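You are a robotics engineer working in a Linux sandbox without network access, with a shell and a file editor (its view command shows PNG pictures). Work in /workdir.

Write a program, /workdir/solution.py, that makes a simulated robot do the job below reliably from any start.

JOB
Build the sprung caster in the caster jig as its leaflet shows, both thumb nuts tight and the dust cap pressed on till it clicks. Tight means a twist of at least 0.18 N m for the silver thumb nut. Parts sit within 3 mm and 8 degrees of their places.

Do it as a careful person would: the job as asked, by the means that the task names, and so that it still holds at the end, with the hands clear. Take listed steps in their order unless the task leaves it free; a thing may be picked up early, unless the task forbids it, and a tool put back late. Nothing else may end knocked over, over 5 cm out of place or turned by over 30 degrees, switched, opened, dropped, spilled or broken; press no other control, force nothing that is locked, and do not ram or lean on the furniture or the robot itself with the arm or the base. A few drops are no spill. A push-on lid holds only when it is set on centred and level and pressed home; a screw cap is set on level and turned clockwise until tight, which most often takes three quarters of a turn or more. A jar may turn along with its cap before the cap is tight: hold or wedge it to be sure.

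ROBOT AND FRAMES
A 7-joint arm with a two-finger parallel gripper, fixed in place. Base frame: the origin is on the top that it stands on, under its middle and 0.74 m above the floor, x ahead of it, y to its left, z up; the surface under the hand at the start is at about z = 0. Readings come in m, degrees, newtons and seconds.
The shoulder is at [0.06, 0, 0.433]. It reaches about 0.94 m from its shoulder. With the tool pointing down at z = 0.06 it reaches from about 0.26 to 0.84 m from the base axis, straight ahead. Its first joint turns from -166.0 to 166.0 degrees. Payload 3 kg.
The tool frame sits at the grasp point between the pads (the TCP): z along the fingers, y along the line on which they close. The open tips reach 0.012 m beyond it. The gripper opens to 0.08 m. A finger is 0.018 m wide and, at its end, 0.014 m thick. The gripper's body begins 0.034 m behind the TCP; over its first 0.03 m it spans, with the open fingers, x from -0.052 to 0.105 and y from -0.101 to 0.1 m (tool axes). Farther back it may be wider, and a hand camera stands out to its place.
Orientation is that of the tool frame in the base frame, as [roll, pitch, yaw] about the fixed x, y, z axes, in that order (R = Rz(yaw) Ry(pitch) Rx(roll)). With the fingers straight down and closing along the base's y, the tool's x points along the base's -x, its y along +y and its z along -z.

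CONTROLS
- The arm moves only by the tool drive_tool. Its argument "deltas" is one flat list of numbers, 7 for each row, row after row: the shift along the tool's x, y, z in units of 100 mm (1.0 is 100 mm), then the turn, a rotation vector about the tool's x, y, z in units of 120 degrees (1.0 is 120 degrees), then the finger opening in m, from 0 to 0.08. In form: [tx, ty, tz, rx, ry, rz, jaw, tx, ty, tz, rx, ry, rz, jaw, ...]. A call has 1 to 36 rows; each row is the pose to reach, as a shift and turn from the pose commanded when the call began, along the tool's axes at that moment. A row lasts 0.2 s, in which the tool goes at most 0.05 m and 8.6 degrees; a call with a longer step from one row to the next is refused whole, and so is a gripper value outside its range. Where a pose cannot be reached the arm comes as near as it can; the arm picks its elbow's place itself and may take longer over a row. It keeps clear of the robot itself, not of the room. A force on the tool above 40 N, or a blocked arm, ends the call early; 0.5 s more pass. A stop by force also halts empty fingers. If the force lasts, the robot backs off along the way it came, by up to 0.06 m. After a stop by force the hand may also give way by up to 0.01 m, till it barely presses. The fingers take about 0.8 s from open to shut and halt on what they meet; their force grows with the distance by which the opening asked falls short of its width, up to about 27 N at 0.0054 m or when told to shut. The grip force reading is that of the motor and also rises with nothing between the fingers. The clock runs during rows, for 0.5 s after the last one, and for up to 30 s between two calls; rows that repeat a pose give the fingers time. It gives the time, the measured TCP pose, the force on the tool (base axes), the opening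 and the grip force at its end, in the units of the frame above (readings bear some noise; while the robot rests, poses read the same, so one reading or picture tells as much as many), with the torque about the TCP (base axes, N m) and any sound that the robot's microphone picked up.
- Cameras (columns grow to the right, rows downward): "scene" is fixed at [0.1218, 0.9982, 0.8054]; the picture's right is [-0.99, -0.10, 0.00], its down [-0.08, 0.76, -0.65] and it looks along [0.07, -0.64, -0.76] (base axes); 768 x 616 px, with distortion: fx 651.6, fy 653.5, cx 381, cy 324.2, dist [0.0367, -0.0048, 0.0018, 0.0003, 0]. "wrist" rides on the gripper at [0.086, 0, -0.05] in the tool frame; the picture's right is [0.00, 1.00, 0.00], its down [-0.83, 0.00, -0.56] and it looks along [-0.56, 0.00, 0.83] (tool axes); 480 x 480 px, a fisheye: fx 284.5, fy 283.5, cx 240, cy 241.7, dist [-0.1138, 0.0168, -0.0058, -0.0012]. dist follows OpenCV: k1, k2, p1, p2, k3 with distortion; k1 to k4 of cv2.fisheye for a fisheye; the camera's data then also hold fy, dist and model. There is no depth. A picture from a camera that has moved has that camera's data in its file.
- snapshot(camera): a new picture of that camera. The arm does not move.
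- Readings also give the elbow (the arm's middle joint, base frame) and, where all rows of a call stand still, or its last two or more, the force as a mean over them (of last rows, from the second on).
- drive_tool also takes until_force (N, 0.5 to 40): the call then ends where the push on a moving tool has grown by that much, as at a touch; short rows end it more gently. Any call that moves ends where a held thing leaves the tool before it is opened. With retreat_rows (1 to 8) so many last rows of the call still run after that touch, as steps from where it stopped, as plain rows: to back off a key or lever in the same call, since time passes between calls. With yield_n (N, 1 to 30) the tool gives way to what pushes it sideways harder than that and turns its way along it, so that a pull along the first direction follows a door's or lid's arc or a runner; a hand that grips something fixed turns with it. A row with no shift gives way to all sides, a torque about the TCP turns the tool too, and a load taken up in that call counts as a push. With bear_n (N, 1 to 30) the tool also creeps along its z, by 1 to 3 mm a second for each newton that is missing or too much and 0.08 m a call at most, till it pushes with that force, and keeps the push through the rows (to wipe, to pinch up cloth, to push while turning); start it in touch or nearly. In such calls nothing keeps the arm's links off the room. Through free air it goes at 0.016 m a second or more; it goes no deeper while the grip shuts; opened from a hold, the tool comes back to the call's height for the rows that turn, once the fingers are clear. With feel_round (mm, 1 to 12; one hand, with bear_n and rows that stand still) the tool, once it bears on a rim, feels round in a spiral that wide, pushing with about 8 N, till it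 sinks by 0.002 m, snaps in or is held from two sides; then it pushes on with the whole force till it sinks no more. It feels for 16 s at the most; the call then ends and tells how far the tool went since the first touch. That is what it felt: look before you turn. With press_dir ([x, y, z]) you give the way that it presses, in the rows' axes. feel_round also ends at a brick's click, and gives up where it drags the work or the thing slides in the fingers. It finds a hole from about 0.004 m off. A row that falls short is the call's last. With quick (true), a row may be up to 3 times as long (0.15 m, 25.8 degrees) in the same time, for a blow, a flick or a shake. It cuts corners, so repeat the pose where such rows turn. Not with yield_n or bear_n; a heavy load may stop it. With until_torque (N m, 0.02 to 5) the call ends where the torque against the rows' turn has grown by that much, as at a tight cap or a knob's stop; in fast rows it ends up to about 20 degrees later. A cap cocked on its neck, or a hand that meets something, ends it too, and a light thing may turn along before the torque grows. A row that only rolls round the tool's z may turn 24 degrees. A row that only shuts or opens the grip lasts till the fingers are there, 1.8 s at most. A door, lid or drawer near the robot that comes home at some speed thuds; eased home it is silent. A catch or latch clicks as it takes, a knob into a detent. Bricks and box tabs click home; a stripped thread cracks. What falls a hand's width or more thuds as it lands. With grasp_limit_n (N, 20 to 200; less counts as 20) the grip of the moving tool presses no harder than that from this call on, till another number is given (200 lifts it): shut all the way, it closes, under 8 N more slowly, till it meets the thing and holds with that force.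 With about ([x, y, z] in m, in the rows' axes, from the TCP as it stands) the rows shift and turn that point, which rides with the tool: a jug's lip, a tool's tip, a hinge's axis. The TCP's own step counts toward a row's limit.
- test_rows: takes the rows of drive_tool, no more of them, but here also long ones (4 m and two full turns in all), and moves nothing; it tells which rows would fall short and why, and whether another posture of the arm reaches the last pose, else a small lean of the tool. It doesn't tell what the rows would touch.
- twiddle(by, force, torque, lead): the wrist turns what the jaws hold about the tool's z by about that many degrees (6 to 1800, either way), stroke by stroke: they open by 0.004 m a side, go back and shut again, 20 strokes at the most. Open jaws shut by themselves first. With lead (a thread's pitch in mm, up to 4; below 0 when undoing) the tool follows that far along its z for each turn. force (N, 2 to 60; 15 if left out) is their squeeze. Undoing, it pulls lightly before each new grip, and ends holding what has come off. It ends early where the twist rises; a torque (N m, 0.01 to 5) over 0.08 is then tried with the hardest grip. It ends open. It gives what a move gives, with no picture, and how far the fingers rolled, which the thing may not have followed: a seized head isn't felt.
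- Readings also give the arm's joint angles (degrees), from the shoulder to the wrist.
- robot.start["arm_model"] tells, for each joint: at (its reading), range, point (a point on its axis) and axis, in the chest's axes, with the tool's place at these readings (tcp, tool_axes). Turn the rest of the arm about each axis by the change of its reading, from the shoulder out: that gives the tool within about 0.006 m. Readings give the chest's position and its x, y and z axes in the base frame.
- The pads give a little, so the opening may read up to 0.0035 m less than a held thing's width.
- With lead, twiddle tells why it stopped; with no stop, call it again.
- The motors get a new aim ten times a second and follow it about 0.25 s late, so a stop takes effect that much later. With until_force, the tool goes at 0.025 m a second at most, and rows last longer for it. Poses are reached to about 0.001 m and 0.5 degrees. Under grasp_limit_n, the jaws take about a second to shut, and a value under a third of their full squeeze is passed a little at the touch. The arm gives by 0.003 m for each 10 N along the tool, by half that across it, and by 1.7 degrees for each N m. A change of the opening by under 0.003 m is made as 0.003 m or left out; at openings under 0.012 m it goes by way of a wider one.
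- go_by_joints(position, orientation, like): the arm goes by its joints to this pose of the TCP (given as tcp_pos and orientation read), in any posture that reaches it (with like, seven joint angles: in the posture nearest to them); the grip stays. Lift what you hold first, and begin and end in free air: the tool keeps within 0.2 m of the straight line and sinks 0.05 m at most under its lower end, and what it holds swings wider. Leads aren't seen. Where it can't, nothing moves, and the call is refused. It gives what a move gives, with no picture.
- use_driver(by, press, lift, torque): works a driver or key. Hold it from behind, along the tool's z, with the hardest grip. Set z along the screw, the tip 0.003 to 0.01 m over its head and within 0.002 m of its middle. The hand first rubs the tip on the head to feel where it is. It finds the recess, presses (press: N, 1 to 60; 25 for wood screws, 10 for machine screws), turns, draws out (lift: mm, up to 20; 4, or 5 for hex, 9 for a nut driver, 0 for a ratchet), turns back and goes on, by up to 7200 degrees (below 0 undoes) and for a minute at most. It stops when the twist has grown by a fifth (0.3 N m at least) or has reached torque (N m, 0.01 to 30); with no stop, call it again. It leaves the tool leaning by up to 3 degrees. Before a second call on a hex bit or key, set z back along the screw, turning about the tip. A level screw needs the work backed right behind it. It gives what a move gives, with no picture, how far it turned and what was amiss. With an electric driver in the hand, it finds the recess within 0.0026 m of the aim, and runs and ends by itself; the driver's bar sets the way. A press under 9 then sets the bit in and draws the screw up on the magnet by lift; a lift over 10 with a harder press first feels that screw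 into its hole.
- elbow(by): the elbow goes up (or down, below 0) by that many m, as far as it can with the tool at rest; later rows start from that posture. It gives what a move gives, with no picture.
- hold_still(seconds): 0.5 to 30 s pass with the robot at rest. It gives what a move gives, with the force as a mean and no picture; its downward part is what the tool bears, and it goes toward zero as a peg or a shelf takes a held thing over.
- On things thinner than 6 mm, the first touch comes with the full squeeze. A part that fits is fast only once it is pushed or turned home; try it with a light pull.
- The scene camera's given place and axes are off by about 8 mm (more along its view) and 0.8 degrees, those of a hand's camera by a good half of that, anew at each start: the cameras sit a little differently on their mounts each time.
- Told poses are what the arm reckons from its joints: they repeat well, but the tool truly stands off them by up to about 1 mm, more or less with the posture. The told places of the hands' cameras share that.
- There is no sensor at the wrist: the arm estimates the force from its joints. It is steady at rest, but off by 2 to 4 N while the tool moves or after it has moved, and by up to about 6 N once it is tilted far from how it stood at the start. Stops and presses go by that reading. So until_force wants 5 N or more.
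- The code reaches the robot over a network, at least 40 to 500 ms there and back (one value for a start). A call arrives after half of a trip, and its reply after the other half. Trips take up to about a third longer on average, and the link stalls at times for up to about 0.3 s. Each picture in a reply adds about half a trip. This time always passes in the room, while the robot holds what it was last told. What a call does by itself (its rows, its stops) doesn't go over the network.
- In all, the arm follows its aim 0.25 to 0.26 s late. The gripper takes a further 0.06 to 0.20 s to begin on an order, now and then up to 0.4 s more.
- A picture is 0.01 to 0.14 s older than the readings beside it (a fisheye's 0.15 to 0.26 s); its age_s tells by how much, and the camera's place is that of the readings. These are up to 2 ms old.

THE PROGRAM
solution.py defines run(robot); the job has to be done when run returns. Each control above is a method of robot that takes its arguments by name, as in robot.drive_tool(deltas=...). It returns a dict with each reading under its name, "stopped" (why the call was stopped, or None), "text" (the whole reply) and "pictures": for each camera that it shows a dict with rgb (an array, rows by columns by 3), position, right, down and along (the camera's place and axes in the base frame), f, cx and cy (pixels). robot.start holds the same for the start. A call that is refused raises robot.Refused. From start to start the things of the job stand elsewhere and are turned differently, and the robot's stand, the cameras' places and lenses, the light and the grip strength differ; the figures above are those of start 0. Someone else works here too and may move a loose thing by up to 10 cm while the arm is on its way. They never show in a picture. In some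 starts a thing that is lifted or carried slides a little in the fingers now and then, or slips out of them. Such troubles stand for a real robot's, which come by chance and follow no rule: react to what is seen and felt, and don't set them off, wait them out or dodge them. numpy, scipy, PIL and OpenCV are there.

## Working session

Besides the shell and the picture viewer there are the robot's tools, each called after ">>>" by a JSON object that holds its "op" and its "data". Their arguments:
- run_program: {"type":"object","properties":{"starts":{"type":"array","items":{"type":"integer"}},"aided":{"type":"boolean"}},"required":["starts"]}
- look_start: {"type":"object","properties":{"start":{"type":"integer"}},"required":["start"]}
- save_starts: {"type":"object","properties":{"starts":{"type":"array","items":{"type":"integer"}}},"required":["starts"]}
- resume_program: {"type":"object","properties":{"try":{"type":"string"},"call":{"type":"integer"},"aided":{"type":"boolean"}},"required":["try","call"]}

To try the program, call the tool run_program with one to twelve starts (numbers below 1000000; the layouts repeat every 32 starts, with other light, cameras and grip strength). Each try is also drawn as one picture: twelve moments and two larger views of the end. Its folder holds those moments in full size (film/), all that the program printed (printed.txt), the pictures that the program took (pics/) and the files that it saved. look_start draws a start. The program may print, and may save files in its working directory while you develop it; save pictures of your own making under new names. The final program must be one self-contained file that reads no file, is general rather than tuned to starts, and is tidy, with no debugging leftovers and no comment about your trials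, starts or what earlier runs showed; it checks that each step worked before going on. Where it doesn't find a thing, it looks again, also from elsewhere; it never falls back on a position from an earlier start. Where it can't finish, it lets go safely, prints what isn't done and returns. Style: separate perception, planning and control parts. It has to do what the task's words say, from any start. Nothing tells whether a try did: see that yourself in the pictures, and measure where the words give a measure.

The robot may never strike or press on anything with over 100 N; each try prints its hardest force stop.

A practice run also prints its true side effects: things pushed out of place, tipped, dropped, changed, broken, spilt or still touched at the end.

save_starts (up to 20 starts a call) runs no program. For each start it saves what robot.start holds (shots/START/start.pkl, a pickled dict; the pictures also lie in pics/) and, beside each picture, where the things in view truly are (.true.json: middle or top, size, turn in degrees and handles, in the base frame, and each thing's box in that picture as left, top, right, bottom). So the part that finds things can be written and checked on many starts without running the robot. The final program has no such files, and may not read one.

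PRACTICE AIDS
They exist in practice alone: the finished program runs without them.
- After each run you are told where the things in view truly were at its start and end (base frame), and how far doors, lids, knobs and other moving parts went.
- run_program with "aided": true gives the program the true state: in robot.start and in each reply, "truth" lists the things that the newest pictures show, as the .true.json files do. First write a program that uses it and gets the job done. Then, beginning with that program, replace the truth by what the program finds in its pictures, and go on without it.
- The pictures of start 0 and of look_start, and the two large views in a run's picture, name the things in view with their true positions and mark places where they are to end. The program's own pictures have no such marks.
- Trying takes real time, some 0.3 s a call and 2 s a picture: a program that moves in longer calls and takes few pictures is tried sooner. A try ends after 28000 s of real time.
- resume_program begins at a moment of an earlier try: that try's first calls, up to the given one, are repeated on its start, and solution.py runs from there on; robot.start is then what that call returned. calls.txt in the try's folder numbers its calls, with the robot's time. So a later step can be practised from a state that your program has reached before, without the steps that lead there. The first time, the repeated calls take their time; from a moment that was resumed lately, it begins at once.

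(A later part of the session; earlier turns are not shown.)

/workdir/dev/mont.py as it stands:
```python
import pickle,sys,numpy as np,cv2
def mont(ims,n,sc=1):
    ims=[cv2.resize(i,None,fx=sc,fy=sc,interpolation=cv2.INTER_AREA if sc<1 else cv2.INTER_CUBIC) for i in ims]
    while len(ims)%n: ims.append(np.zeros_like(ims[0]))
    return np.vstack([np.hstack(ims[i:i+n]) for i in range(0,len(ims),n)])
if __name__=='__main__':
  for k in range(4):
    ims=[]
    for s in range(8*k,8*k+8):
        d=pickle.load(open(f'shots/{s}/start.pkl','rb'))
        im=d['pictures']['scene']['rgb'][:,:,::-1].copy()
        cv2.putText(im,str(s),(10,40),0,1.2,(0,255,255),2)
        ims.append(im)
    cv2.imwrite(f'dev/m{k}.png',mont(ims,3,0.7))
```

```bash
cd /workdir && cat src/10_geometry.py src/15_models.py
```

```text
import cv2
import numpy as np
from scipy import ndimage
from scipy.spatial.transform import Rotation

MM = 0.001
UP = np.array([0.0, 0.0, 1.0])


# =============================================================================
# Geometry: poses are 4 x 4 matrices, lengths are metres, angles are degrees
# =============================================================================

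def unit(v):
    v = np.asarray(v, float)
    return v / (np.linalg.norm(v, axis=-1, keepdims=True) + 1e-12)


def pose(position=(0, 0, 0), axes=None):
    result = np.eye(4)
    result[:3, 3] = position
    if axes is not None:
        result[:3, :3] = axes
    return result


def shift(x=0.0, y=0.0, z=0.0):
    return pose((x, y, z))


def turn(axis, degrees):
    """A turn about "x", "y", "z" or about a vector."""
    axis = np.eye(3)["xyz".index(axis)] if isinstance(axis, str) else unit(axis)
    return pose(axes=cv2.Rodrigues(axis * np.radians(degrees))[0])


def nudge(six):
    """The pose of a shift (m) and a rotation vector (radians)."""
    return pose(six[:3], cv2.Rodrigues(np.array(six[3:6], float))[0])


def inverse(p):
    return pose(-p[:3, :3].T @ p[:3, 3], p[:3, :3].T)


def apply(p, points):
    return np.asarray(points, float) @ p[:3, :3].T + p[:3, 3]


def rotation_vector(p):
    return Rotation.from_matrix(p[:3, :3]).as_rotvec(degrees=True)


def angle_between(a, b):
    return float(np.degrees(np.arccos(np.clip(unit(a) @ unit(b), -1, 1))))


def heading(v):
    return float(np.degrees(np.arctan2(v[1], v[0])))


def distance(a, b):
    return float(np.linalg.norm(np.asarray(a) - np.asarray(b)))


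def frame(position, z, x_hint=(1.0, 0.013, 0.007)):
    """The pose with this z axis whose x axis is nearest to the hint."""
    z = unit(z)
    y = unit(np.cross(z, x_hint))
    return pose(position, np.column_stack([np.cross(y, z), y, z]))


def between(a, b, share):
    """The pose that share of the way from a to b."""
    rotation = np.radians(rotation_vector(inverse(a) @ b)) * share
    return pose(a[:3, 3] + share * (b[:3, 3] - a[:3, 3]), a[:3, :3] @ cv2.Rodrigues(rotation)[0])


def circle(radius, centre=(0, 0), count=24):
    a = 2 * np.pi * np.arange(count) / count
    return np.column_stack([np.cos(a), np.sin(a)]) * radius + centre


def divided(corners, counts):
    """A closed outline with each side cut into that many pieces."""
    corners = np.asarray(corners, float)
    counts = np.resize(counts, len(corners))
    sides = zip(corners, np.roll(corners, -1, 0), counts)
    return np.vstack([np.linspace(a, b, n, endpoint=False) for a, b, n in sides])


def rectangle(x0, x1, y0, y1, counts=(4, 4)):
    return divided([(x0, y0), (x1, y0), (x1, y1), (x0, y1)], counts)


def belt(discs, arc_count=8, side_count=10):
    """The outline of a belt drawn round discs (x, y, radius), listed anticlockwise."""
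    discs = np.asarray(discs, float)
    step = np.roll(discs, -1, 0) - discs
    leaving = np.arctan2(step[:, 1], step[:, 0]) - np.arccos(-step[:, 2] / np.hypot(step[:, 0], step[:, 1]))
    corners = []
    for disc, first, last in zip(discs, np.roll(leaving, 1), leaving):
        a = np.linspace(first, first + (last - first) % (2 * np.pi), arc_count + 1)
        corners.append(disc[:2] + disc[2] * np.column_stack([np.cos(a), np.sin(a)]))
    return divided(np.vstack(corners), [1] * arc_count + [side_count])


class Shape:
    """A rigid thing as convex bodies and edge pieces; it is built in millimetres."""

    def __init__(self):
        self.points = np.zeros((0, 3))
        self.spans = np.zeros((0, 3))
        self.faces = np.zeros((0, 2, 3))
        self.outline_weight = np.zeros(0)
        self.crease_weight = np.zeros(0)
        self.bodies = []

    def _add_edges(self, start, end, face_a, face_b, outline, crease):
        start, end, face_a, face_b = (v.reshape(-1, 3) for v in (start, end, face_a, face_b))
        self.points = np.vstack([self.points, (start + end) / 2])
        self.spans = np.vstack([self.spans, end - start])
        self.faces = np.vstack([self.faces, np.stack([face_a, face_b], 1)])
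        self.outline_weight = np.append(self.outline_weight, np.full(len(start), outline))
        self.crease_weight = np.append(self.crease_weight, np.resize(crease, len(start)))

    def _add_body(self, rings, creases, at, weight):
        rings = apply(np.eye(4) if at is None else at, np.asarray(rings) * MM)
        ahead = np.roll(rings, -1, 1)
        sides = unit(np.cross(ahead[:-1] - rings[:-1], rings[1:] - rings[:-1]))
        axis = np.broadcast_to(UP if at is None else at[:3, 2], sides[:1].shape)
        faces = np.concatenate([-axis, sides, axis])
        self._add_edges(rings, ahead, faces[:-1], faces[1:], weight, weight * np.repeat(creases, rings.shape[1]))
        behind = np.roll(sides, 1, 1)
        sharp = (sides * behind).sum(-1).ravel() < 0.5
        self._add_edges(rings[:-1], rings[1:], sides, behind, weight, weight * 0.5 * sharp)
        anchors = np.concatenate([rings, rings[-1:]])
        planes = np.concatenate([faces, (faces * anchors).sum(-1, keepdims=True)], -1).reshape(-1, 4)
        corners = rings.reshape(-1, 3)
        self.bodies.append((np.unique(planes.round(6), axis=0), corners))
        return self

    def prism(self, outline, bottom, top, at=None, weight=1.0, creases=(0.3, 0.7), layers=1):
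        heights = np.linspace(bottom, top, layers + 1)
        rings = [np.column_stack([outline, np.full(len(outline), z)]) for z in heights]
        return self._add_body(rings, [creases[0]] + [0] * (layers - 1) + [creases[1]], at, weight)

    def lathe(self, profile, centre=(0, 0), at=None, weight=1.0, count=24):
        """A round body; each entry of the profile is (radius, height, how plainly that ring shows)."""
        rings = [np.column_stack([circle(r, centre, count), np.full(count, z)]) for r, z, _ in profile]
        return self._add_body(rings, [entry[2] for entry in profile], at, weight)

    def mark(self, outline, height, facing=1, at=None, weight=1.0):
        """A line on a flat face: the rim of a hole or a change of colour."""
        at = np.eye(4) if at is None else at
        ring = apply(at, np.column_stack([outline, np.full(len(outline), height)]) * MM)
        face = np.broadcast_to(facing * at[:3, 2], ring.shape)
        self._add_edges(ring, np.roll(ring, -1, 0), face, face, 0.0, weight)
        return self

    def corners(self):
        return np.vstack([corners for _, corners in self.bodies])

    def hides(self, points, eye, skin=0.25 * MM):
        """Which of the points lie behind or inside a body, seen from the eye (all in this shape's frame)."""
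        hidden = np.zeros(len(points), bool)
        sight = eye - points
        for planes, _ in self.bodies:
            room = planes[:, 3] - skin - points @ planes[:, :3].T
            rate = sight @ planes[:, :3].T
            crossing = room / np.where(np.abs(rate) < 1e-12, 1e-12, rate)
            enters = np.where(rate < 0, crossing, 0).max(1)
            leaves = np.where(rate >= 0, crossing, 1).min(1)
            hidden |= leaves > np.maximum(enters, 0)
        return hidden

    def visible(self, eye):
        """The edge pieces that show from the eye, and their weights."""
        facing = np.einsum("nkj,nj->nk", self.faces, unit(eye - self.points))
        is_outline = (facing[:, 0] > 0) != (facing[:, 1] > 0)
        weight = np.where(is_outline, self.outline_weight, self.crease_weight * (facing.min(1) > 0.12))
        index = np.flatnonzero(weight > 0)
        index = index[~self.hides(self.points[index], eye)]
        return index, weight[index]


# =============================================================================
# What the things look like (millimetres; round parts have their axis along z)
# =============================================================================

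JIG_TOP = 28.0
AXLE, PIVOT, PIN = (0.0, 0.0), (62.2, 17.2), (67.8, -10.0)
STUD_TOP, PIN_TOP, STEM_HEIGHT, STEM_ROOT, STEM_TIP = 63.0, 51.5, 20.0, 43.0, 89.0
ALONG_X = turn("y", 90)


def rod(radius, bottom, top, chamfer, pieces=8):
    return [(radius, z, 0) for z in np.linspace(bottom, top - chamfer, pieces + 1)] + [(radius - chamfer, top, 0.7)]


def jig_shape():
    shape = Shape().prism(rectangle(-75.8, 75.8, -55.7, 55.7, (24, 18)), 0, JIG_TOP, weight=0.4, creases=(0, 0.7))
    pins = [(-44.5, 17.0, 9), (-44.5, -19.8, 9), (26.7, 37.7, 9), (38.0, -29.0, 9), (54.7, -13.2, 9),
            (67.3, 37.2, 22), (67.3, -4.1, 22)]
    for x, y, height in pins:
        top = JIG_TOP + height
        profile = [(5.1, JIG_TOP, 0), (5.1, (JIG_TOP + top - 3.8) / 2, 0), (5.1, top - 3.8, 0), (3.3, top, 0.7)]
        shape.lathe(profile, (x, y), count=16)
    shape.prism(rectangle(60.3, 73.3, 3.6, 29.6, (4, 8)), JIG_TOP, JIG_TOP + 5.8)
    shape.mark(rectangle(-36.7, 33.7, -52.5, -40.0, (20, 4)), JIG_TOP)
    for corner in rectangle(-67.3, 67.3, -47.4, 47.4, (1, 1)):
        shape.mark(circle(5.2, corner, 12), JIG_TOP, weight=0.5)
    return shape


def plate_shape():
    shape = Shape().prism(belt([(*AXLE, 16.8), (*PIN, 12.7), (*PIVOT, 15.8)]), 0, 6)
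    return shape.mark(circle(6.1, (34.0, 2.7)), 6).mark(circle(6.1, (34.0, 2.7)), 0, -1)


def studded_leg_shape():
    shape = plate_shape()
    for centre, radius, top in ((AXLE, 3.85, STUD_TOP), (PIVOT, 3.85, STUD_TOP), (PIN, 2.9, PIN_TOP)):
        shape.lathe(rod(radius, 6, top, 0.7), centre, count=16)
    return shape


def plain_leg_shape():
    shape = plate_shape()
    for centre, radius in ((AXLE, 4.0), (PIVOT, 4.0), (PIN, 3.1)):
        shape.mark(circle(radius, centre, 16), 6).mark(circle(radius, centre, 16), 0, -1)
    return shape


def crown_shape():
    nose = circle(15, count=24)[6:19]
    outline = divided(np.vstack([nose, [(STEM_ROOT, -15), (STEM_ROOT, 15)]]), [1] * 12 + [10, 8, 10])
    shape = Shape().prism(outline, 0, 40, layers=6).mark(circle(4.1, count=16), 40).mark(circle(4.1, count=16), 0, -1)
    return shape.lathe(rod(5.2, STEM_ROOT, STEM_TIP, 1), (-STEM_HEIGHT, 0), at=ALONG_X, count=16)


def round_shape(profile, rings, open_top=True, count=24):
    """A round part, centred on its middle, with rings that show on its flat ends."""
    shape = Shape().lathe(profile, count=count)
    for radius, weight in rings:
        shape.mark(circle(radius, count=count), profile[0][1], -1, weight=weight)
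        if open_top:
            shape.mark(circle(radius, count=count), profile[-1][1], weight=weight)
    return shape


def tube_profile(radius, length, pieces=2):
    heights = np.linspace(-length / 2, length / 2, pieces + 1)
    return [(radius, z, 0.6 * (abs(z) == length / 2)) for z in heights]


def nut_shape():
    shape = Shape().lathe([(7.3, -8, 0.5), (7.3, -5, 0), (7.3, -2, 0.3)])
    shape.lathe([(11.8, -2, 0.3), (12.6, -1.2, 0.3), (12.6, 3, 0), (12.6, 7.2, 0.3), (11.8, 8, 0.5)])
    return shape.mark(circle(4.2), 8).mark(circle(4.2), -8, -1)


def wheel_shape():
    half = [(21.7, 15), (25.6, 12), (28.2, 7)]
    profile = [(r, -z, 0) for r, z in half] + [(28.7, 0, 0)] + [(r, z, 0) for r, z in half[::-1]]
    return round_shape(profile, [(17.3, 1), (10.9, 1)], count=32)


def board_shape(length, width):
    return Shape().prism(rectangle(-length / 2, length / 2, -width / 2, width / 2, (24, 24)), 0, 10, creases=(0.3, 0.5))


CAP_PROFILE = [(15.1, -9, 0.4), (15.6, -8.5, 0), (15.6, -1, 0), (15.6, 5.7, 0), (14.6, 8, 0), (12.3, 9, 0.1)]
SHAPES = {
    "jig": jig_shape(),
    "studded leg": studded_leg_shape(),
    "plain leg": plain_leg_shape(),
    "crown": crown_shape(),
    "spacer": round_shape(tube_profile(7.1, 7.8), [(4.3, 1)]),
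    "bearing": round_shape(tube_profile(10.6, 7.2), [(4.1, 0.6), (6.1, 1), (9.2, 1)]),
    "tube": round_shape(tube_profile(6.25, 9.8), [(4.1, 0.4)]),
    "wheel": wheel_shape(),
    "bumper": round_shape(tube_profile(10.6, 38.6, 8), [(3.2, 1)]),
    "nut": nut_shape(),
    "barrel": round_shape(tube_profile(15.7, 35.6, 8), [(5.4, 1)]),
    "cap": round_shape(CAP_PROFILE, [(5.9, 0.4)], open_top=False),
    "wide board": board_shape(210, 230),
    "narrow board": board_shape(170, 230),
}

LEAFLET_LEAN = 58.6
SHAPES["leaflet"] = Shape().prism(rectangle(-210, 210, 0, 305, (30, 24)), -2, 0, creases=(0, 0),
                                  at=shift(y=-0.0965, z=0.002) @ turn("x", LEAFLET_LEAN))

# Blocks are (x0, x1, y0, y1, z0, z1). What is bolted to the bench with the jig is given in the jig's frame,
# the robot's own stand in the base frame and the hand in the tool's frame.
FIXTURES = [(-538, -237, 148, 487, 0, 102), (345, 572, 166, 446, 0, 18), (345, 560, 180, 215, 0, 205),
            (375, 545, 210, 400, 0, 125)]
WALLS = [(-700, 620, 505, 515, 0, 600), (612, 622, -450, 505, 0, 600)]
STAND = [(-210, 152, -133, 220, 58, 102), (-110, 110, -110, 110, 0, 58), (-90, 140, -75, 90, 100, 400)]
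HAND_BODY = [(-23, 23, -101, 101, -100, -34), (-53, -23, -17, 17, -90, -36), (23, 80, -8, 8, -100, -66),
             (-47, 47, -47, 47, -270, -100), (-36, 36, -96, 102, -165, -100)]
CAMERA_HOUSING = ((-16, 16, -16, 16, -28, 0), shift(0.086, 0, -0.05) @ turn("y", -34.2))
FINGER = [(-9.3, 9.3, 0, 14.5, -9, 12), (-10, 10, 3, 21, -18, -9), (-11, 11, 6, 28, -34, -18)]


def finger_blocks(opening):
    half = opening / MM / 2
    return [(x0, x1, *sorted((side * (half + y0), side * (half + y1))), z0, z1)
            for x0, x1, y0, y1, z0, z1 in FINGER for side in (-1, 1)]


def block_shape(blocks):
    shape = Shape()
    for x0, x1, y0, y1, z0, z1 in blocks:
        shape.prism(rectangle(x0, x1, y0, y1, (1, 1)), z0, z1)
    return shape


def block_surface(block, spacing):
    """Points all over a block's faces, in metres."""
    ticks = [np.linspace(a, b, int((b - a) / spacing) + 2) for a, b in np.reshape(block, (3, 2))]
    grid = np.stack(np.meshgrid(*ticks, indexing="ij"), -1)
    outer = np.ones(grid.shape[:3], bool)
    outer[1:-1, 1:-1, 1:-1] = False
    return grid[outer] * MM


# Where the kitting boards hold their parts, in the board's frame.
KIT = {
    "wide board": [("spacer", shift(-0.080, 0, 0.022)), ("spacer", shift(-0.025, 0, 0.022)),
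                   ("bearing", shift(-0.080, 0.070, 0.0215)), ("bearing", shift(-0.025, 0.070, 0.0215)),
                   ("tube", shift(0.062, -0.080, 0.023))],
    "narrow board": [("plain leg", shift(-0.0325, -0.0745, 0.018)), ("crown", shift(-0.040, 0, 0.010)),
                     ("barrel", shift(-0.054, 0.075, 0.0256) @ ALONG_X), ("cap", shift(0.005, 0.075, 0.0256) @ ALONG_X)],
}
```

```bash
cd /workdir && cat src/20_view.py src/25_hand_view.py src/30_plan_view.py src/40_bench.py
```

```text
# =============================================================================
# Perception: pictures and the fitting of shapes to their edges
# =============================================================================

class View:
    """One picture with its lens and the pose of its camera."""

    def __init__(self, picture, correction=np.eye(4)):
        u, _, vt = np.linalg.svd(np.column_stack([picture["right"], picture["down"], picture["along"]]))
        self.told = pose(picture["position"], u @ vt)
        self.pose = self.told @ correction
        self.focal = np.array([picture["f"], picture.get("fy", picture["f"])], float)
        self.centre = np.array([picture["cx"], picture["cy"]], float)
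        self.dist = np.array(picture.get("dist", np.zeros(5)), float)
        self.fisheye = picture.get("model") == "fisheye"
        self.rgb = np.asarray(picture["rgb"])
        self.usable = np.zeros(self.rgb.shape[:2], np.uint8)
        self.usable[3:-3, 3:-3] = 1
        self.blockers = []
        self._slopes = None

    @property
    def eye(self):
        return self.pose[:3, 3]

    def pixel_of(self, q):
        """Pixels of points given in the camera's frame."""
        if self.fisheye:
            radius = np.hypot(q[..., 0], q[..., 1]) + 1e-12
            angle = np.minimum(np.arctan2(radius, q[..., 2]), 1.35)
            bent = angle * np.polyval([*self.dist[3::-1], 1], angle ** 2)
            return q[..., :2] * (bent / radius)[..., None] * self.focal + self.centre
        depth = np.maximum(q[..., 2], 1e-3)
        x, y = np.clip(q[..., 0] / depth, -1.5, 1.5), np.clip(q[..., 1] / depth, -1.5, 1.5)
        k1, k2, p1, p2, k3 = self.dist
        r2 = x * x + y * y
        radial = 1 + r2 * (k1 + r2 * (k2 + r2 * k3))
        flat = [x * radial + 2 * p1 * x * y + p2 * (r2 + 2 * x * x), y * radial + p1 * (r2 + 2 * y * y) + 2 * p2 * x * y]
        return np.stack(flat, -1) * self.focal + self.centre

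    def project(self, points):
        return self.pixel_of(apply(inverse(self.pose), points))

    def ray(self, pixels):
        flat = (np.asarray(pixels, float) - self.centre) / self.focal
        if self.fisheye:
            bent = np.hypot(flat[..., 0], flat[..., 1]) + 1e-12
            angle = bent
            for _ in range(12):
                angle = np.minimum(bent / np.polyval([*self.dist[3::-1], 1], angle ** 2), 1.35)
            q = np.concatenate([flat * (np.sin(angle) / bent)[..., None], np.cos(angle)[..., None]], -1)
        else:
            flat = cv2.undistortPoints(flat.reshape(-1, 1, 2), np.eye(3), self.dist).reshape(flat.shape)
            q = unit(np.concatenate([flat, np.ones_like(flat[..., :1])], -1))
        return q @ self.pose[:3, :3].T

    def at_height(self, pixels, z):
        ray = self.ray(pixels)
        return self.eye + ray * ((z - self.eye[2]) / np.minimum(ray[..., 2], -1e-3))[..., None]

    def shows(self, pixels):
        return sample(self.usable, pixels, cv2.INTER_NEAREST) > 0

    def slopes(self):
        """Colour gradients, along the columns and along the rows."""
        if self._slopes is None:
            toned = np.sqrt(self.rgb.astype(np.float32) / max(float(np.percentile(self.rgb, 90)), 40.0) + 0.02)
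            red, green, blue = cv2.split(toned)
            channels = [cv2.GaussianBlur((red + green + blue) / 3, (0, 0), 0.6),
                        cv2.GaussianBlur(red - blue, (0, 0), 0.8) * 0.8,
                        cv2.GaussianBlur(green - (red + blue) / 2, (0, 0), 0.8) * 0.8]
            colour = cv2.merge(channels)
            self._slopes = cv2.Scharr(colour, -1, 1, 0) / 32, cv2.Scharr(colour, -1, 0, 1) / 32
        return self._slopes


def sample(image, pixels, mode=cv2.INTER_LINEAR):
    """The image's values at an array of (column, row) places; zero outside."""
    pixels = np.asarray(pixels, np.float32)
    count = pixels.size // 2
    padded = np.zeros((count // 1024 + 1, 1024, 2), np.float32)
    padded.reshape(-1, 2)[:count] = pixels.reshape(-1, 2)
    values = cv2.remap(image, padded, None, mode)
    return values.reshape(-1, *image.shape[2:])[:count].reshape(*pixels.shape[:-1], *image.shape[2:])


def edges_in_view(shape, view, in_camera):
    """The shape's edge pieces that the picture should show: index, pixel, normal and weight."""
    index, weight = shape.visible(inverse(in_camera)[:3, 3])
    points = apply(in_camera, shape.points[index])
    half = shape.spans[index] @ in_camera[:3, :3].T / 2
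    pixel = view.pixel_of(points)
    along = view.pixel_of(points + half) - view.pixel_of(points - half)
    keep = view.shows(pixel)
    for blocker, where in view.blockers:
        to_blocker = inverse(where) @ view.pose
        keep &= ~blocker.hides(apply(to_blocker, points), to_blocker[:3, 3])
    weight = weight * np.minimum(np.linalg.norm(along, axis=1), 6.0) / 3.0
    return index[keep], pixel[keep], unit(along[keep, ::-1] * [1, -1]), weight[keep]


def edge_strength(view, pixel, normal):
    """How sharply the colour changes along the normal at these pixels."""
    across, down = view.slopes()
    slope = sample(across, pixel) * normal[..., :1] + sample(down, pixel) * normal[..., 1:]
    return np.linalg.norm(slope, axis=-1)


def nearest_edges(view, pixel, normal, reach):
    """For each pixel the offset along its normal to the likeliest edge, and how clear that edge is."""
    step = 0.5
    offsets = np.arange(-reach - step, reach + 1.5 * step, step)
    line = pixel[:, None] + offsets[:, None] * normal[:, None]
    side = normal[:, None, ::-1] * [1, -1]
    strength = sum(edge_strength(view, line + k * side, normal[:, None]) for k in (-1, 0, 1)) / 3
    left, middle, right = strength[:, :-2], strength[:, 1:-1], strength[:, 2:]
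    merit = np.sqrt(middle) * np.exp(-0.7 * (offsets[1:-1] / reach) ** 2) * (middle >= left) * (middle > right)
    best = np.arange(len(pixel)), merit.argmax(1)
    bend = np.minimum(left[best] - 2 * middle[best] + right[best], -1e-9)
    offset = offsets[1:-1][best[1]] + step * np.clip((left[best] - right[best]) / (2 * bend), -1, 1)
    return offset, np.clip((middle[best] - 0.008) / 0.025, 0, 1) * (merit[best] > 0)


def solve_edges(shape, views, in_camera, spread, reaches):
    """Find the parameters for which in_camera(parameters, view) lays the shape on the pictures' edges.

    The spread tells how far each parameter may stray from zero. Returns the parameters and
    the share of the expected edges that the pictures bear out.
    """
    spread = np.asarray(spread, float)
    values, support = np.zeros(len(spread)), 0.0
    for reach in reaches:
        rows, offsets, weights, expected = [], [], [], 1e-9
        for view in views:
            index, pixel, normal, weight = edges_in_view(shape, view, in_camera(values, view))
            if len(index) == 0:
                continue
            offset, clarity = nearest_edges(view, pixel, normal, reach)
            moved = [view.pixel_of(apply(in_camera(values + 1e-5 * e, view), shape.points[index]))
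                     for e in np.eye(len(values))]
            rows.append(np.column_stack([((m - pixel) * normal).sum(1) / 1e-5 for m in moved]))
            offsets.append(offset)
            weights.append(weight * clarity)
            expected += weight.sum()
        if not rows:
            break
        rows, offsets, weights = np.vstack(rows), np.concatenate(offsets), np.concatenate(weights)
        change, scale = np.zeros(len(values)), max(0.25 * reach, 0.45)
        for _ in range(5):
            trust = weights / (1 + ((offsets - rows @ change) / scale) ** 2)
            change = np.linalg.solve(rows.T @ (rows * trust[:, None]) + np.diag(spread ** -2.0),
                                     rows.T @ (trust * offsets) - values / spread ** 2)
        values = values + change
        support = float(weights @ np.exp(-0.5 * ((offsets - rows @ change) / 0.7) ** 2) / expected)
    return values, support


def fit(shape, views, guess, spread, reaches=(6, 4, 3, 2, 2)):
    """Refine a pose. The spread is (x, y, z in m, then turns about x, y, z in degrees), in its own axes."""
    spread = np.maximum(np.array([*spread[:3], *np.radians(spread[3:])]), 1e-6)
    values, support = solve_edges(shape, views, lambda v, view: inverse(view.pose) @ guess @ nudge(v), spread, reaches)
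    return guess @ nudge(values), support


def hand_view(picture, tool, opening, correction):
    """A picture of the hand's camera, with the lens's black rim and the gripper marked as not the bench."""
    view = View(picture, correction)
    rows, columns = np.indices(view.usable.shape)
    pixels = np.stack([columns, rows], -1)[::4, ::4]
    sight = view.ray(pixels)
    in_tool = sight @ tool[:3, :3]
    eye = apply(inverse(tool), view.eye)
    on_body = (eye[2] + 0.032) * -in_tool[..., 0] + (eye[0] - 0.023) * in_tool[..., 2] < 0
    lit = sight @ view.pose[:3, 2] > np.cos(np.radians(57))
    view.usable &= cv2.resize((lit & ~on_body).astype(np.uint8), view.usable.shape[::-1], interpolation=cv2.INTER_NEAREST)
    view.blockers.append((block_shape(finger_blocks(opening - 0.001)), tool))
    view.tool = tool
    return view


def calibrate(views, jig):
    """How the hand's camera truly sits on its mount, and the jig's exact pose, from several views of the jig."""
    def in_camera(values, view):
        return inverse(view.told @ nudge(values[:6])) @ jig @ shift(*values[6:9]) @ turn("z", np.degrees(values[9]))

    spread = [0.006] * 3 + [0.015] * 3 + [0.01, 0.01, 0.00015, 0.03]
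    values, support = solve_edges(SHAPES["jig"], views, in_camera, spread, (10, 8, 6, 4, 3, 2, 2, 2))
    return nudge(values[:6]), jig @ shift(*values[6:9]) @ turn("z", np.degrees(values[9])), support


# =============================================================================
# Perception: the bench from above, and the jig on it
# =============================================================================

class Chart:
    """A square grid laid on the bench, for pictures redrawn as if from straight above."""

    def __init__(self, centre, half_size, cell):
        self.cell = cell
        self.corner = np.asarray(centre)[:2] - half_size
        steps = np.arange(int(round(2 * half_size / cell)) + 1) * cell
        self.places = np.stack(np.meshgrid(steps, steps), -1) + self.corner

    def points(self, z):
        return np.concatenate([self.places, np.full((*self.places.shape[:2], 1), z)], -1)

    def draw(self, view, z):
        """The view redrawn for things at height z, and where it shows the bench."""
        pixels = view.project(self.points(z))
        return sample(view.rgb, pixels).astype(np.float32), view.shows(pixels)

    def index(self, places):
        return (np.asarray(places)[..., :2] - self.corner) / self.cell

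    def place(self, index):
        return self.corner + np.asarray(index, float) * self.cell


def jig_template(facing, lean, cell):
    """How bright the jig looks from above, when things that stand on it seem to lean that far per unit of height."""
    half = int(0.1 / cell)
    image, mask = np.zeros((2, 2 * half + 1, 2 * half + 1), np.float32)

    def paint(target, points, value):
        points = apply(turn("z", facing), points)
        flat = points[:, :2] + lean * (points[:, 2:] - JIG_TOP * MM)
        cv2.fillConvexPoly(target, cv2.convexHull(np.round((flat / cell + half) * 16).astype(np.int32)), value, shift=4)

    plate, *fittings = (corners for _, corners in SHAPES["jig"].bodies)
    paint(mask, plate[plate[:, 2] > 0], 1.0)
    for corners in fittings:
        paint(image, corners, 0.7)
    paint(image, np.column_stack([rectangle(-36, 33, -52, -41, (1, 1)), np.full(4, JIG_TOP)]) * MM, 0.8)
    return cv2.GaussianBlur(image, (0, 0), 1.0), mask


def find_jig(view, around, half_size):
    """The jig's pose in one picture and the support for it."""
    chart = Chart(around, half_size + 0.1, 0.003)
    rgb, shown = chart.draw(view, JIG_TOP * MM)
    grey = cv2.GaussianBlur(rgb.min(2), (0, 0), 0.8)
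    detail = np.log(grey + 15) - np.log(cv2.medianBlur(grey.astype(np.uint8), 15) + 15.0).astype(np.float32)
    detail = np.clip(detail, 0, 0.9) * cv2.erode(shown.astype(np.uint8), np.ones((9, 9)))
    sight = view.ray(view.centre)
    candidates = []
    for facing in range(0, 360, 5):
        image, mask = jig_template(facing, sight[:2] / -sight[2], chart.cell)
        pattern = (image - (image * mask).sum() / mask.sum()) * mask
        energy = cv2.matchTemplate(detail ** 2, mask, cv2.TM_CCORR)
        match = cv2.matchTemplate(detail, pattern, cv2.TM_CCORR) / np.sqrt(energy + 3) / np.linalg.norm(pattern)
        _, score, _, spot = cv2.minMaxLoc(match)
        candidates.append((score, facing, *chart.place(np.array(spot) + len(image) // 2)))
    fits = [fit(SHAPES["jig"], [view], shift(x, y) @ turn("z", facing), (0.01, 0.01, 0.006, 1, 1, 5))
            for _, facing, x, y in sorted(candidates, reverse=True)[:4]]
    return max(fits, key=lambda found: found[1])


# =============================================================================
# What is known about the bench
# =============================================================================

class Thing:
    def __init__(self, kind, where):
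        self.kind, self.pose = kind, where
        self.shape = SHAPES[kind]
        self.fitted = False

    @property
    def middle(self):
        points = self.shape.points
        return apply(self.pose, (points.min(0) + points.max(0)) / 2)


class Bench:
    """The jig, the furniture round it and the things found so far."""

    def __init__(self, jig):
        self.jig = jig
        self.things = []

    def all(self, kind, fitted=False):
        return [t for t in self.things if t.kind == kind and t.fitted == fitted]

    def boards(self):
        return [t for t in self.things if t.kind in KIT]

    def leaflet_poses(self):
        """Where the leaflet stands or, while it hasn't been seen, the foremost places where it might."""
        guesses = [self.jig @ shift(x, 0.3) @ turn("z", a) for x in (-0.03, 0.12) for a in (-12, 12)]
        return [t.pose for t in self.all("leaflet")] or guesses

    def floor(self, places):
        """The height of the bench, a board or the jig under these places."""
        places = np.asarray(places, float)
        height = np.zeros(places.shape[:-1])
        for shape, where in [(b.shape, b.pose) for b in self.boards()] + [(SHAPES["jig"], self.jig)]:
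            size = shape.bodies[0][1].max(0)
            local = (places[..., :2] - where[:2, 3]) @ where[:2, :2]
            height = np.where((np.abs(local) <= size[:2]).all(-1), size[2], height)
        return height

    def blockers(self):
        """Large things that may stand in the way of a look."""
        leaflets = [(t.shape, t.pose) for t in self.all("leaflet")]
        return [(FIXTURE_SHAPE, self.jig), (STAND_SHAPE, np.eye(4))] + leaflets


FIXTURE_SHAPE, STAND_SHAPE = block_shape(FIXTURES), block_shape(STAND)
```

```bash
cd /workdir && cat src/50_kinematics.py src/55_clearance.py src/60_routes.py
```

```text
# =============================================================================
# Planning: the arm's kinematics
# =============================================================================

class Kinematics:
    """The arm's chain, from the model that the robot gives at the start."""

    def __init__(self, start):
        model = start["arm_model"]
        chest = pose(start["chest position"], np.array(start["chest axes"], float).T)
        self.at = np.radians(model["at"])
        self.low, self.high = np.radians(model["range"]).T
        self.points = apply(chest, model["point"])
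        self.axes = unit(np.array(model["axis"]) @ chest[:3, :3].T)
        self.tool = measured_pose(start)
        self.shoulder = self.points[1]

    def chain(self, joints):
        """The tool's pose and each joint's point and axis."""
        moved, points, axes = np.eye(4), np.zeros((7, 3)), np.zeros((7, 3))
        for k in range(7):
            points[k], axes[k] = moved[:3, :3] @ self.points[k] + moved[:3, 3], moved[:3, :3] @ self.axes[k]
            rotation = cv2.Rodrigues(self.axes[k] * (joints[k] - self.at[k]))[0]
            moved = moved @ pose(self.points[k] - rotation @ self.points[k], rotation)
        return moved @ self.tool, points, axes

    def follow(self, target, joints, steps=30):
        """Joint angles near the given ones that reach the target with room to spare, or None."""
        joints, room = np.array(joints), np.radians([5, 5, 5, 3, 5, 4, 10])
        low, high = self.low + room, self.high - room
        low[3] = np.radians(38)
        for step in range(steps):
            tool, points, axes = self.chain(joints)
            error = np.append(target[:3, 3] - tool[:3, 3], 0.3 * cv2.Rodrigues(target[:3, :3] @ tool[:3, :3].T)[0])
            if step and np.linalg.norm(error) < 0.001:
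                return joints
            jacobian = np.vstack([np.cross(axes, tool[:3, 3] - points).T, 0.3 * axes.T])
            error *= min(1.0, 0.12 / (np.linalg.norm(error) + 1e-9))
            wish = -joints * [0, 0, 0.15, 0, 0.05, 0, 0] * (step < 6)
            free = np.ones(7)
            for _ in range(2):
                part = jacobian * free
                change = wish * free + part.T @ np.linalg.solve(part @ part.T + 2e-4 * np.eye(6), error - part @ wish)
                stuck = ((joints <= low) & (change < 0)) | ((joints >= high) & (change > 0))
                if not stuck.any():
                    break
                free[stuck] = 0
            joints = np.clip(joints + change, low, high)
        return None

    def bearing(self, position):
        return heading(np.asarray(position) - self.shoulder)

    def twist(self, tool):
        """How far the hand is turned about its own z from facing away from the shoulder."""
        upright = turn(np.cross(tool[:3, 2], -UP) + 1e-9, angle_between(tool[:3, 2], -UP)) @ tool
        return (heading(-upright[:3, 0]) - self.bearing(tool[:3, 3]) + 125) % 360 - 125

    def solve(self, target):
        """Joint angles for the target in the plain elbow-up posture, or None."""
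        seed = np.radians([self.bearing(target[:3, 3]), 30, 0, 125, 0, 25, -self.twist(target)])
        return self.follow(target, np.clip(seed, self.low, self.high), 40)


def measured_pose(reading):
    return pose(reading["tcp_pos"], Rotation.from_euler("xyz", reading["orientation"], degrees=True).as_matrix())


def hand_pose(position, facing, pitch=0.0):
    """Fingers down, the camera looking along the heading; a pitch above 0 lifts the camera's side."""
    return pose(position) @ turn("z", facing) @ turn("y", pitch) @ pose(axes=np.diag([-1.0, 1.0, -1.0]))


# =============================================================================
# Planning: keeping clear of things
# =============================================================================

FIXTURE_POINTS = np.vstack([block_surface(b, 12) for b in FIXTURES] + [block_surface(b, 35) for b in WALLS])
STAND_POINTS = np.vstack([block_surface(b, 12) for b in STAND])
LEAFLET_POINTS = apply(shift(y=-0.0965) @ turn("x", LEAFLET_LEAN), block_surface((-210, 210, 0, 310, -1, 0), 14))
RAILS = {"wide board": [(-83, -77, -104, -44, 10, 18), (-44, -38, -104, -44, 10, 18)],
         "narrow board": [(-24, -17, -104, -44, 10, 18), (15, 22, -104, -44, 10, 18)]}


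def box_of(block, where=np.eye(4)):
    """A block as the pose of its middle and its half sizes."""
    limits = np.reshape(block, (3, 2)) * MM
    return where @ pose(limits.mean(1)), (limits[:, 1] - limits[:, 0]) / 2


class Obstacles:
    """Everything that the hand must keep off, as points with the gap that each of them needs."""

    FURNITURE_GAP, LOOSE_GAP, FITTED_GAP, FLOOR_GAP = 0.008, 0.003, 0.0015, 0.0018
    CORNERS = np.array([(x, y, z) for x in (-1, 1) for y in (-1, 1) for z in (-1, 1)])

    def __init__(self, bench, without=()):
        self.bench = bench
        groups = [(apply(bench.jig, FIXTURE_POINTS), self.FURNITURE_GAP), (STAND_POINTS, self.FURNITURE_GAP),
                  (apply(bench.jig, SHAPES["jig"].points), self.FITTED_GAP)]
        groups += [(apply(where, LEAFLET_POINTS), 0.015) for where in bench.leaflet_poses()]
        for thing in bench.things:
            if thing.kind in KIT:
                rim = np.vstack([block_surface(b, 4) for b in RAILS[thing.kind]] + [thing.shape.points])
                groups.append((apply(thing.pose, rim), self.FITTED_GAP))
            elif thing.kind != "leaflet" and thing not in without:
                groups.append((apply(thing.pose, thing.shape.points), self.FITTED_GAP if thing.fitted else self.LOOSE_GAP))
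        self.points = np.vstack([points for points, _ in groups])
        self.gaps = np.concatenate([np.full(len(points), gap) for points, gap in groups])

    def room(self, tool, opening, load=None):
        """By how much the hand (and a load, given as points in the tool's frame) is farther off than it must be."""
        boxes = [box_of(b) for b in HAND_BODY + finger_blocks(opening)] + [box_of(*CAMERA_HOUSING)]
        if load is not None:
            boxes.append((pose((load.min(0) + load.max(0)) / 2), np.ptp(load, axis=0) / 2))
        local = apply(inverse(tool), self.points)
        near = (np.abs(local - (0.03, 0, -0.1)) < (0.13, 0.14, 0.21)).all(1)
        local, gaps = local[near], self.gaps[near]
        corners = apply(tool, np.vstack([apply(middle, self.CORNERS * half) for middle, half in boxes]))
        room = (corners[:, 2] - self.bench.floor(corners)).min() - self.FLOOR_GAP
        for middle, half in boxes if len(local) else ():
            outside = np.abs(apply(inverse(middle), local)) - half
            apart = np.linalg.norm(np.maximum(outside, 0), axis=1) + np.minimum(outside.max(1), 0)
            room = min(room, (apart - gaps).min())
        return float(room)

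    def arm_is_clear(self, kinematics, joints):
        """Whether the wrist and the forearm keep off the furniture."""
        _, points, _ = kinematics.chain(joints)
        tall = self.points[self.points[:, 2] > 0.05]
        spine = [points[5] + share * (points[3] - points[5]) for share in (0, 0.15, 0.3)]
        return all(p[2] > 0.085 and np.linalg.norm(tall - p, axis=1).min() > 0.085 for p in spine)


# =============================================================================
# Planning: routes and places to look from
# =============================================================================

ROW_TIME, ROW_TURN = 0.2, 8.0
CAMERA_PLACE, CAMERA_TILT = np.array([0.086, 0.0, -0.05]), 34.2


def line(start, end, speed):
    """The rows of a straight move."""
    turning = np.linalg.norm(rotation_vector(inverse(start) @ end)) / ROW_TURN
    count = int(np.ceil(max(distance(start[:3, 3], end[:3, 3]) / (speed * ROW_TIME), turning, 1) - 1e-6))
    return [between(start, end, (k + 1) / count) for k in range(count)]


def looking_at(point, facing, pitch, slant, range_):
    """The tool's pose from which the camera sees the point that far off, slant degrees from straight down."""
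    hand = hand_pose((0, 0, 0), facing, pitch)
    sight = apply(turn("z", facing) @ turn("y", -slant), -UP)
    return pose(np.asarray(point) - range_ * sight - apply(hand, CAMERA_PLACE)) @ hand


class Router:
    """Finds ways for the hand that the arm can follow and that touch nothing."""

    def __init__(self, kinematics):
        self.kinematics = kinematics

    def _polar(self, tool):
        """Radius, bearing, height, twist and lean: in these terms a straight line swings round the shoulder."""
        kin = self.kinematics
        bearing, twist = kin.bearing(tool[:3, 3]), kin.twist(tool)
        lean = rotation_vector(inverse(hand_pose((0, 0, 0), bearing + twist)) @ pose(axes=tool[:3, :3]))
        return np.array([distance(tool[:2, 3], kin.shoulder[:2]), bearing, tool[2, 3], twist, *lean])

    def _cartesian(self, polar):
        radius, bearing, height, twist, *lean = polar
        spot = self.kinematics.shoulder * [1, 1, 0] + apply(turn("z", bearing), [radius, 0, height])
        return hand_pose(spot, bearing + twist) @ nudge([0, 0, 0, *np.radians(lean)])

    def _swing(self, a, b, speed):
        count = 1
        while True:
            path = [self._cartesian(a + (b - a) * k / count) for k in range(count + 1)]
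            steps = [inverse(p) @ q for p, q in zip(path, path[1:])]
            excess = max(max(np.linalg.norm(s[:3, 3]) / (speed * ROW_TIME), np.linalg.norm(rotation_vector(s)) / ROW_TURN)
                         for s in steps)
            if excess <= 1:
                return path[1:]
            count = int(np.ceil(count * excess))

    def reaches(self, obstacles, tool):
        joints = self.kinematics.solve(tool)
        return joints is not None and obstacles.arm_is_clear(self.kinematics, joints)

    def _passable(self, obstacles, start, path, opening, load):
        """Room to spare is asked for everywhere but close to the two ends."""
        ends = [(p[:3, 3], obstacles.room(p, opening, load)) for p in (start, path[-1])]
        joints = self.kinematics.solve(start)
        for before, tool in zip([start] + path, path):
            for probe in (between(before, tool, 0.5), tool):
                needed = min([0.012] + [min(room, 0.012) - 0.002 + 0.1 * distance(probe[:3, 3], end) for end, room in ends])
                if obstacles.room(probe, opening, load) < needed:
                    return False
            joints = self.kinematics.solve(tool) if joints is None else self.kinematics.follow(tool, joints)
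            if joints is None or not obstacles.arm_is_clear(self.kinematics, joints):
                return False
        return True

    def routes(self, obstacles, start, goal, opening, load=None, speed=0.2):
        """Clear ways from start to goal as rows, the most direct first."""
        a, b = self._polar(start), self._polar(goal)
        options = [[]]
        for height in (0.13, 0.17, 0.22, 0.28, 0.34):
            for near, far, upright in ((0.0, 1.0, 1), (0.33, 0.70, 1), (0.36, 0.62, 0)):
                vias = [np.array([np.clip(p[0], near, far), p[1], max(p[2], height), p[3], *p[4:] * upright]) for p in (a, b)]
                if not any(np.allclose(vias, other) for other in [[a, b]] + options[1:]):
                    options.append(vias)
        for vias in options:
            stops = [a] + vias + [b]
            legs = [self._swing(p, q, speed) for p, q in zip(stops, stops[1:]) if not np.allclose(p, q)]
            path = [tool for leg in legs for tool in leg][:-1] + [goal]
            if self._passable(obstacles, start, path, opening, load):
                yield path

    def viewpoints(self, obstacles, point, facing, range_, slant=10.0, opening=0.08):
        """Tool poses that give a clear sight of the point, those nearest to the wished view first."""
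        wishes = [(abs(swing) / 60 + abs(pitch) / 25 + abs(more_slant) / 15 + farther / 0.04, swing, pitch, more_slant, farther)
                  for swing in range(-180, 180, 30) for pitch in (0, -15, 15, -30) for more_slant in (0, 15, 30)
                  for farther in (0, 0.04, 0.09)]
        blockers = obstacles.bench.blockers()
        surround = np.asarray(point) + np.vstack([np.column_stack([circle(0.02, count=6), np.zeros(6)]), [0, 0, 0]])
        for _, swing, pitch, more_slant, farther in sorted(wishes):
            if not -18 < CAMERA_TILT - pitch - slant - more_slant < 34:
                continue
            tool = looking_at(point, facing + swing, pitch, slant + more_slant, range_ + farther)
            eye = apply(tool, CAMERA_PLACE)
            hidden = sum(shape.hides(apply(inverse(where), surround), apply(inverse(where), eye)) for shape, where in blockers)
            if hidden[-1] or np.count_nonzero(hidden) > 2 or tool[2, 3] < 0.1:
                continue
            if obstacles.room(tool, opening) > 0.012 and self.reaches(obstacles, tool):
                yield tool
```

```bash
cd /workdir && cat src/70_arm.py src/75_rig.py dev/lib.py dev/devlib.py solution.py
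```

```text
# =============================================================================
# Control: moving the arm and the gripper
# =============================================================================

class Setback(Exception):
    """A step didn't work, but may be tried again."""


class Arm:
    """The robot's controls in terms of poses in the base frame."""

    MAX_ROWS = 36

    def __init__(self, robot):
        self.robot = robot
        self.kinematics = Kinematics(robot.start)
        self._note(robot.start)
        self.aim = self.tool
        self.jaw = float(np.clip(self.width, 0, 0.08))

    def _note(self, reading):
        self.reading = reading
        self.tool = measured_pose(reading)
        self.width = reading["gripper_width"]
        self.force = np.array(reading["wrist_force"])
        self.joints = np.radians(reading["joint angles"])
        return reading

    def act(self, control, **arguments):
        """Call a control that moves the arm by itself."""
        reading = self._note(getattr(self.robot, control)(**arguments))
        self.aim = self.tool
        return reading

    def picture(self, camera):
        return self.robot.snapshot(camera=camera)["pictures"][camera]

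    def _deltas(self, path):
        steps = [inverse(self.aim) @ p for p in path]
        return [float(v) for s in steps for v in (*(s[:3, 3] * 10), *(rotation_vector(s) / 120), self.jaw)]

    def drive(self, path, **options):
        """Go through these poses, one a row. Returns why the arm stopped early, or None."""
        for first in range(0, len(path), self.MAX_ROWS):
            rows = path[first:first + self.MAX_ROWS]
            reading = self._note(self.robot.drive_tool(deltas=self._deltas(rows), **options))
            gap = inverse(rows[-1]) @ self.tool
            astray = np.linalg.norm(gap[:3, 3]) > 0.012 or np.linalg.norm(rotation_vector(gap)) > 4
            if reading["stopped"] or astray or "bear_n" in options:
                self.aim = self.tool
                return reading["stopped"] or ("fell short" if astray and "bear_n" not in options else None)
            self.aim = rows[-1]
        return None

    def can_drive(self, path):
        """Ask the robot whether it would get through these poses."""
        picked = np.unique(np.linspace(0, len(path) - 1, min(len(path), 30)).round().astype(int))
        try:
            reply = self.robot.test_rows(deltas=self._deltas([path[k] for k in picked]))
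        except self.robot.Refused:
            return True
        return "would fall short" not in reply["text"]

    def move(self, target, speed=0.15, rest=0, **options):
        return self.drive(line(self.aim, target, speed) + [target] * rest, **options)

    def grip(self, opening, **options):
        """Set the fingers' opening and wait for them."""
        self.jaw = float(np.clip(opening, 0, 0.08))
        self.drive([self.aim] * 3, **options)
        return self.width


class Rig:
    """The arm with its cameras, moving about the bench without touching anything."""

    def __init__(self, robot):
        self.arm = Arm(robot)
        self.router = Router(self.arm.kinematics)
        self.correction = np.eye(4)
        self.bench = None
        self.held, self.in_hand = None, None

    def obstacles(self, *without):
        return Obstacles(self.bench, (self.held, *without))

    def load(self):
        return None if self.held is None else apply(self.in_hand, self.held.shape.points)

    def snap(self):
        view = hand_view(self.arm.picture("wrist"), self.arm.tool, self.arm.width, self.correction)
        if self.bench is not None:
            view.blockers += self.bench.blockers()
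        return view

    def travel(self, goal, onward=()):
        """Go to the goal, if there is a clear way from which the arm could also go onward. Tells whether it went."""
        routes = self.router.routes(self.obstacles(), self.arm.aim, goal, max(self.arm.jaw, self.arm.width), self.load())
        for _, path in zip(range(4), routes):
            if self.arm.can_drive(path + list(onward)):
                stop = self.arm.drive(path + [goal] * 2)
                if stop:
                    raise Setback(f"the arm stopped on its way: {stop}")
                return True
        return False

    def look(self, point, facing=None, range_=0.17, slant=10.0):
        """A picture of the point from the best place that the hand can get to."""
        facing = heading(-self.arm.aim[:3, 0]) if facing is None else facing
        viewpoints = self.router.viewpoints(self.obstacles(), point, facing, range_, slant, self.arm.jaw)
        for _, tool in zip(range(10), viewpoints):
            if self.travel(tool):
                return self.snap()
        raise Setback("there is no place to look from")

    def calibrate(self):
        """Look at the jig from several sides, to learn its pose and how the hand's camera sits."""
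        top = apply(self.bench.jig, [0, 0, JIG_TOP * MM])
        bearing = self.arm.kinematics.bearing(top)
        views = []
        for twist, pitch, slant, range_ in ((0, 0, 20, 0.2), (-70, -15, 40, 0.19), (-70, 25, 0, 0.17), (0, 25, 10, 0.16),
                                            (20, -15, 45, 0.2), (80, 20, 5, 0.17), (120, 0, 25, 0.18)):
            tool = looking_at(top, bearing + twist, pitch, slant, range_)
            if self.obstacles().room(tool, self.arm.jaw) > 0.01 and self.travel(tool):
                views.append(self.snap())
        if len(views) < 4:
            raise Setback("the jig can't be seen from enough sides")
        jig, _ = find_jig(views[0], top, 0.06)
        self.correction, self.bench.jig, support = calibrate(views, shift(*jig[:2, 3]) @ turn("z", heading(jig[:3, 0])))
        if support < 0.5:
            raise Setback("the pictures of the jig don't agree")
        for view in views:
            view.pose = view.told @ self.correction
        return views
import glob,pickle,sys,time,json
sys.path.insert(0,'/workdir/dev')
for _f in sorted(glob.glob('/workdir/src/*.py')):
    exec(compile(open(_f).read(),_f,'exec'))
from mont import mont
np.set_printoptions(precision=4,suppress=True,linewidth=170)
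MOUNT0=pose([0.086,0,-0.05],np.array([[0,1,0],[-0.8267,0,-0.5625],[-0.5625,0,0.8267]]).T)
def handmask(v):
    yy,xx=np.mgrid[:480,:480]
    v.usable[(np.hypot(xx-240,yy-241)>262)|(yy>400)]=0
def lv(f,corr=np.eye(4),cam='wrist',fing=True):
    o=pickle.load(open(f,'rb')); v=View(o['pictures'][cam],corr); v.o=o
    if cam=='wrist':
        handmask(v)
        if fing: v.usable[315:,50:160]=0; v.usable[315:,330:440]=0
    return v
def draw(v,items,size=120,sc=4,centre=None,gamma=0.7):
    px=[edges_in_view(s,v,inverse(v.pose)@p)[1] for s,p in items]
    allp=np.vstack(px)
    c=centre if centre is not None else ((allp.min(0)+allp.max(0))/2 if len(allp) else v.project(items[0][1][:3,3]))
    o=np.array(c)-size/2
    M=np.array([[sc,0,-o[0]*sc],[0,sc,-o[1]*sc]],float)
    im=cv2.warpAffine(np.ascontiguousarray(v.rgb[:,:,::-1]),M,(int(size*sc),int(size*sc)),flags=cv2.INTER_CUBIC)
    im=(255*(im/255.)**gamma).astype(np.uint8)
    for k,p in enumerate(px):
        for q in p: cv2.circle(im,tuple(np.round((q-o)*sc*16).astype(int).tolist()),16,[(0,255,0),(255,0,255),(0,255,255),(255,255,0)][k%4],-1,cv2.LINE_AA,4)
    return im
def bundle(build,par,sig,views,place,reaches=(8,6,4,3,2,2,2),pv=None):
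    """fit shape parameters too. build(par)->Shape, place(par,k,view)->in_camera"""
    par=np.array(par,float);p0=par.copy();sig=np.array(sig,float)
    for reach in reaches:
        S=build(par);h=np.minimum(sig*1e-3,1e-3)
        Ss=[build(par+h*e).points for e in np.eye(len(par))]
        J=[];r=[];w=[];vi=[]
        for k,v in enumerate(views):
            idx,px,n,wt=edges_in_view(S,v,place(par,k,v))
            if not len(idx): continue
            off,cl=nearest_edges(v,px,n,reach)
            J.append(np.column_stack([((v.pixel_of(apply(place(par+h*e,k,v),P[idx]))-px)*n).sum(1)/hh for e,P,hh in zip(np.eye(len(par)),Ss,h)]))
            r.append(off);w.append(wt*cl);vi.append(np.full(len(off),k))
        J=np.vstack(J);r=np.concatenate(r);w=np.concatenate(w);vi=np.concatenate(vi);d=np.zeros(len(par));sc=max(.25*reach,.45)
        for _ in range(6):
            t=w/(1+((r-J@d)/sc)**2);H=J.T@(J*t[:,None])+np.diag(sig**-2.)
            d=np.linalg.solve(H,J.T@(t*r)-(par-p0)/sig**2)
        par+=d
    e=r-J@d
    print('rms per view',np.round([np.sqrt(np.average(np.minimum(e[vi==k]**2,1),weights=w[vi==k]+1e-9)) for k in np.unique(vi)],2))
    return par,np.sqrt(np.diag(np.linalg.inv(H)))
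from lib import *
KINDS={'studded fork leg':'studded leg','plain fork leg':'plain leg','gold axle spacer':'spacer','blue-sealed bearing':'bearing','black crush tube':'tube','yellow urethane wheel':'wheel','green bumper':'bumper','fork crown':'crown','stem barrel':'barrel','silver thumb nut':'nut','black dust cap':'cap','caster leaflet':'leaflet','narrow caster kitting board':'narrow board','wide caster kitting board':'wide board'}
def truth_things(T):
    out=[]
    for t in T:
        k=KINDS.get(t['name']);c=np.array(t['centre']);Y=turn('z',t['yaw'])
        if k=='tube': b=pose(c*[1,1,0])@Y@shift(-.062,.08);out.append(Thing('wide board',b));out+=[Thing(n,b@p) for n,p in KIT['wide board']]
        if k=='plain leg': b=pose(c*[1,1,0])@Y@shift(0,.069);out.append(Thing('narrow board',b));out+=[Thing(n,b@p) for n,p in KIT['narrow board']]
        if k=='studded leg': out.append(Thing(k,pose(c)@Y@shift(-.0322,-.0052,-.0315)))
        if k in('wheel','bumper','nut'): out.append(Thing(k,pose(c)))
        if k=='leaflet': out.append(Thing(k,pose(c*[1,1,0])@Y))
    return out
def save_view(v,name,**extra):
    v._slopes=None; d=dict(v.__dict__); d['blockers']=[]; d.update(extra); pickle.dump(d,open(name+'.vw','wb'))
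def load_view(f):
    v=View.__new__(View); v.__dict__.update(pickle.load(open(f,'rb')))
    if v.fisheye: v.blockers=[(block_shape(finger_blocks(getattr(v,'opening',0.08)-0.001)),v.tool)]
    return v
def start_rig(robot):
    rig=Rig(robot);sc=View(robot.start['pictures']['scene'])
    J,_=find_jig(sc,sc.at_height(sc.centre,0),0.35)
    p=sc.at_height(sc.project(apply(J,[0,0,.028])),.028)
    rig.bench=Bench(shift(*p[:2])@turn('z',heading(J[:3,0])))
    return rig
import sys; sys.path.insert(0,'/workdir/dev')
from devlib import *
def run(robot):
    t=time.time()
    rig=start_rig(robot)
    V=rig.calibrate()
    print(len(V),rig.correction[:3,3]*1000,rotation_vector(rig.correction),rig.bench.jig[:3,3]*1000,heading(rig.bench.jig[:3,0]),time.time()-t)
    for k,v in enumerate(V):
        q,s=fit(SHAPES['jig'],[v],rig.bench.jig,(.01,.01,.01,.001,.001,3),(3,2,2)); print((q[:3,3]-rig.bench.jig[:3,3])*1000,round(s,2));save_view(v,f'cal{k}')
    pickle.dump((rig.correction,rig.bench.jig),open('cal.pkl','wb'))
    print(robot.test_rows(deltas=[0,0,0,0,0,0,0.08])['text'])
```

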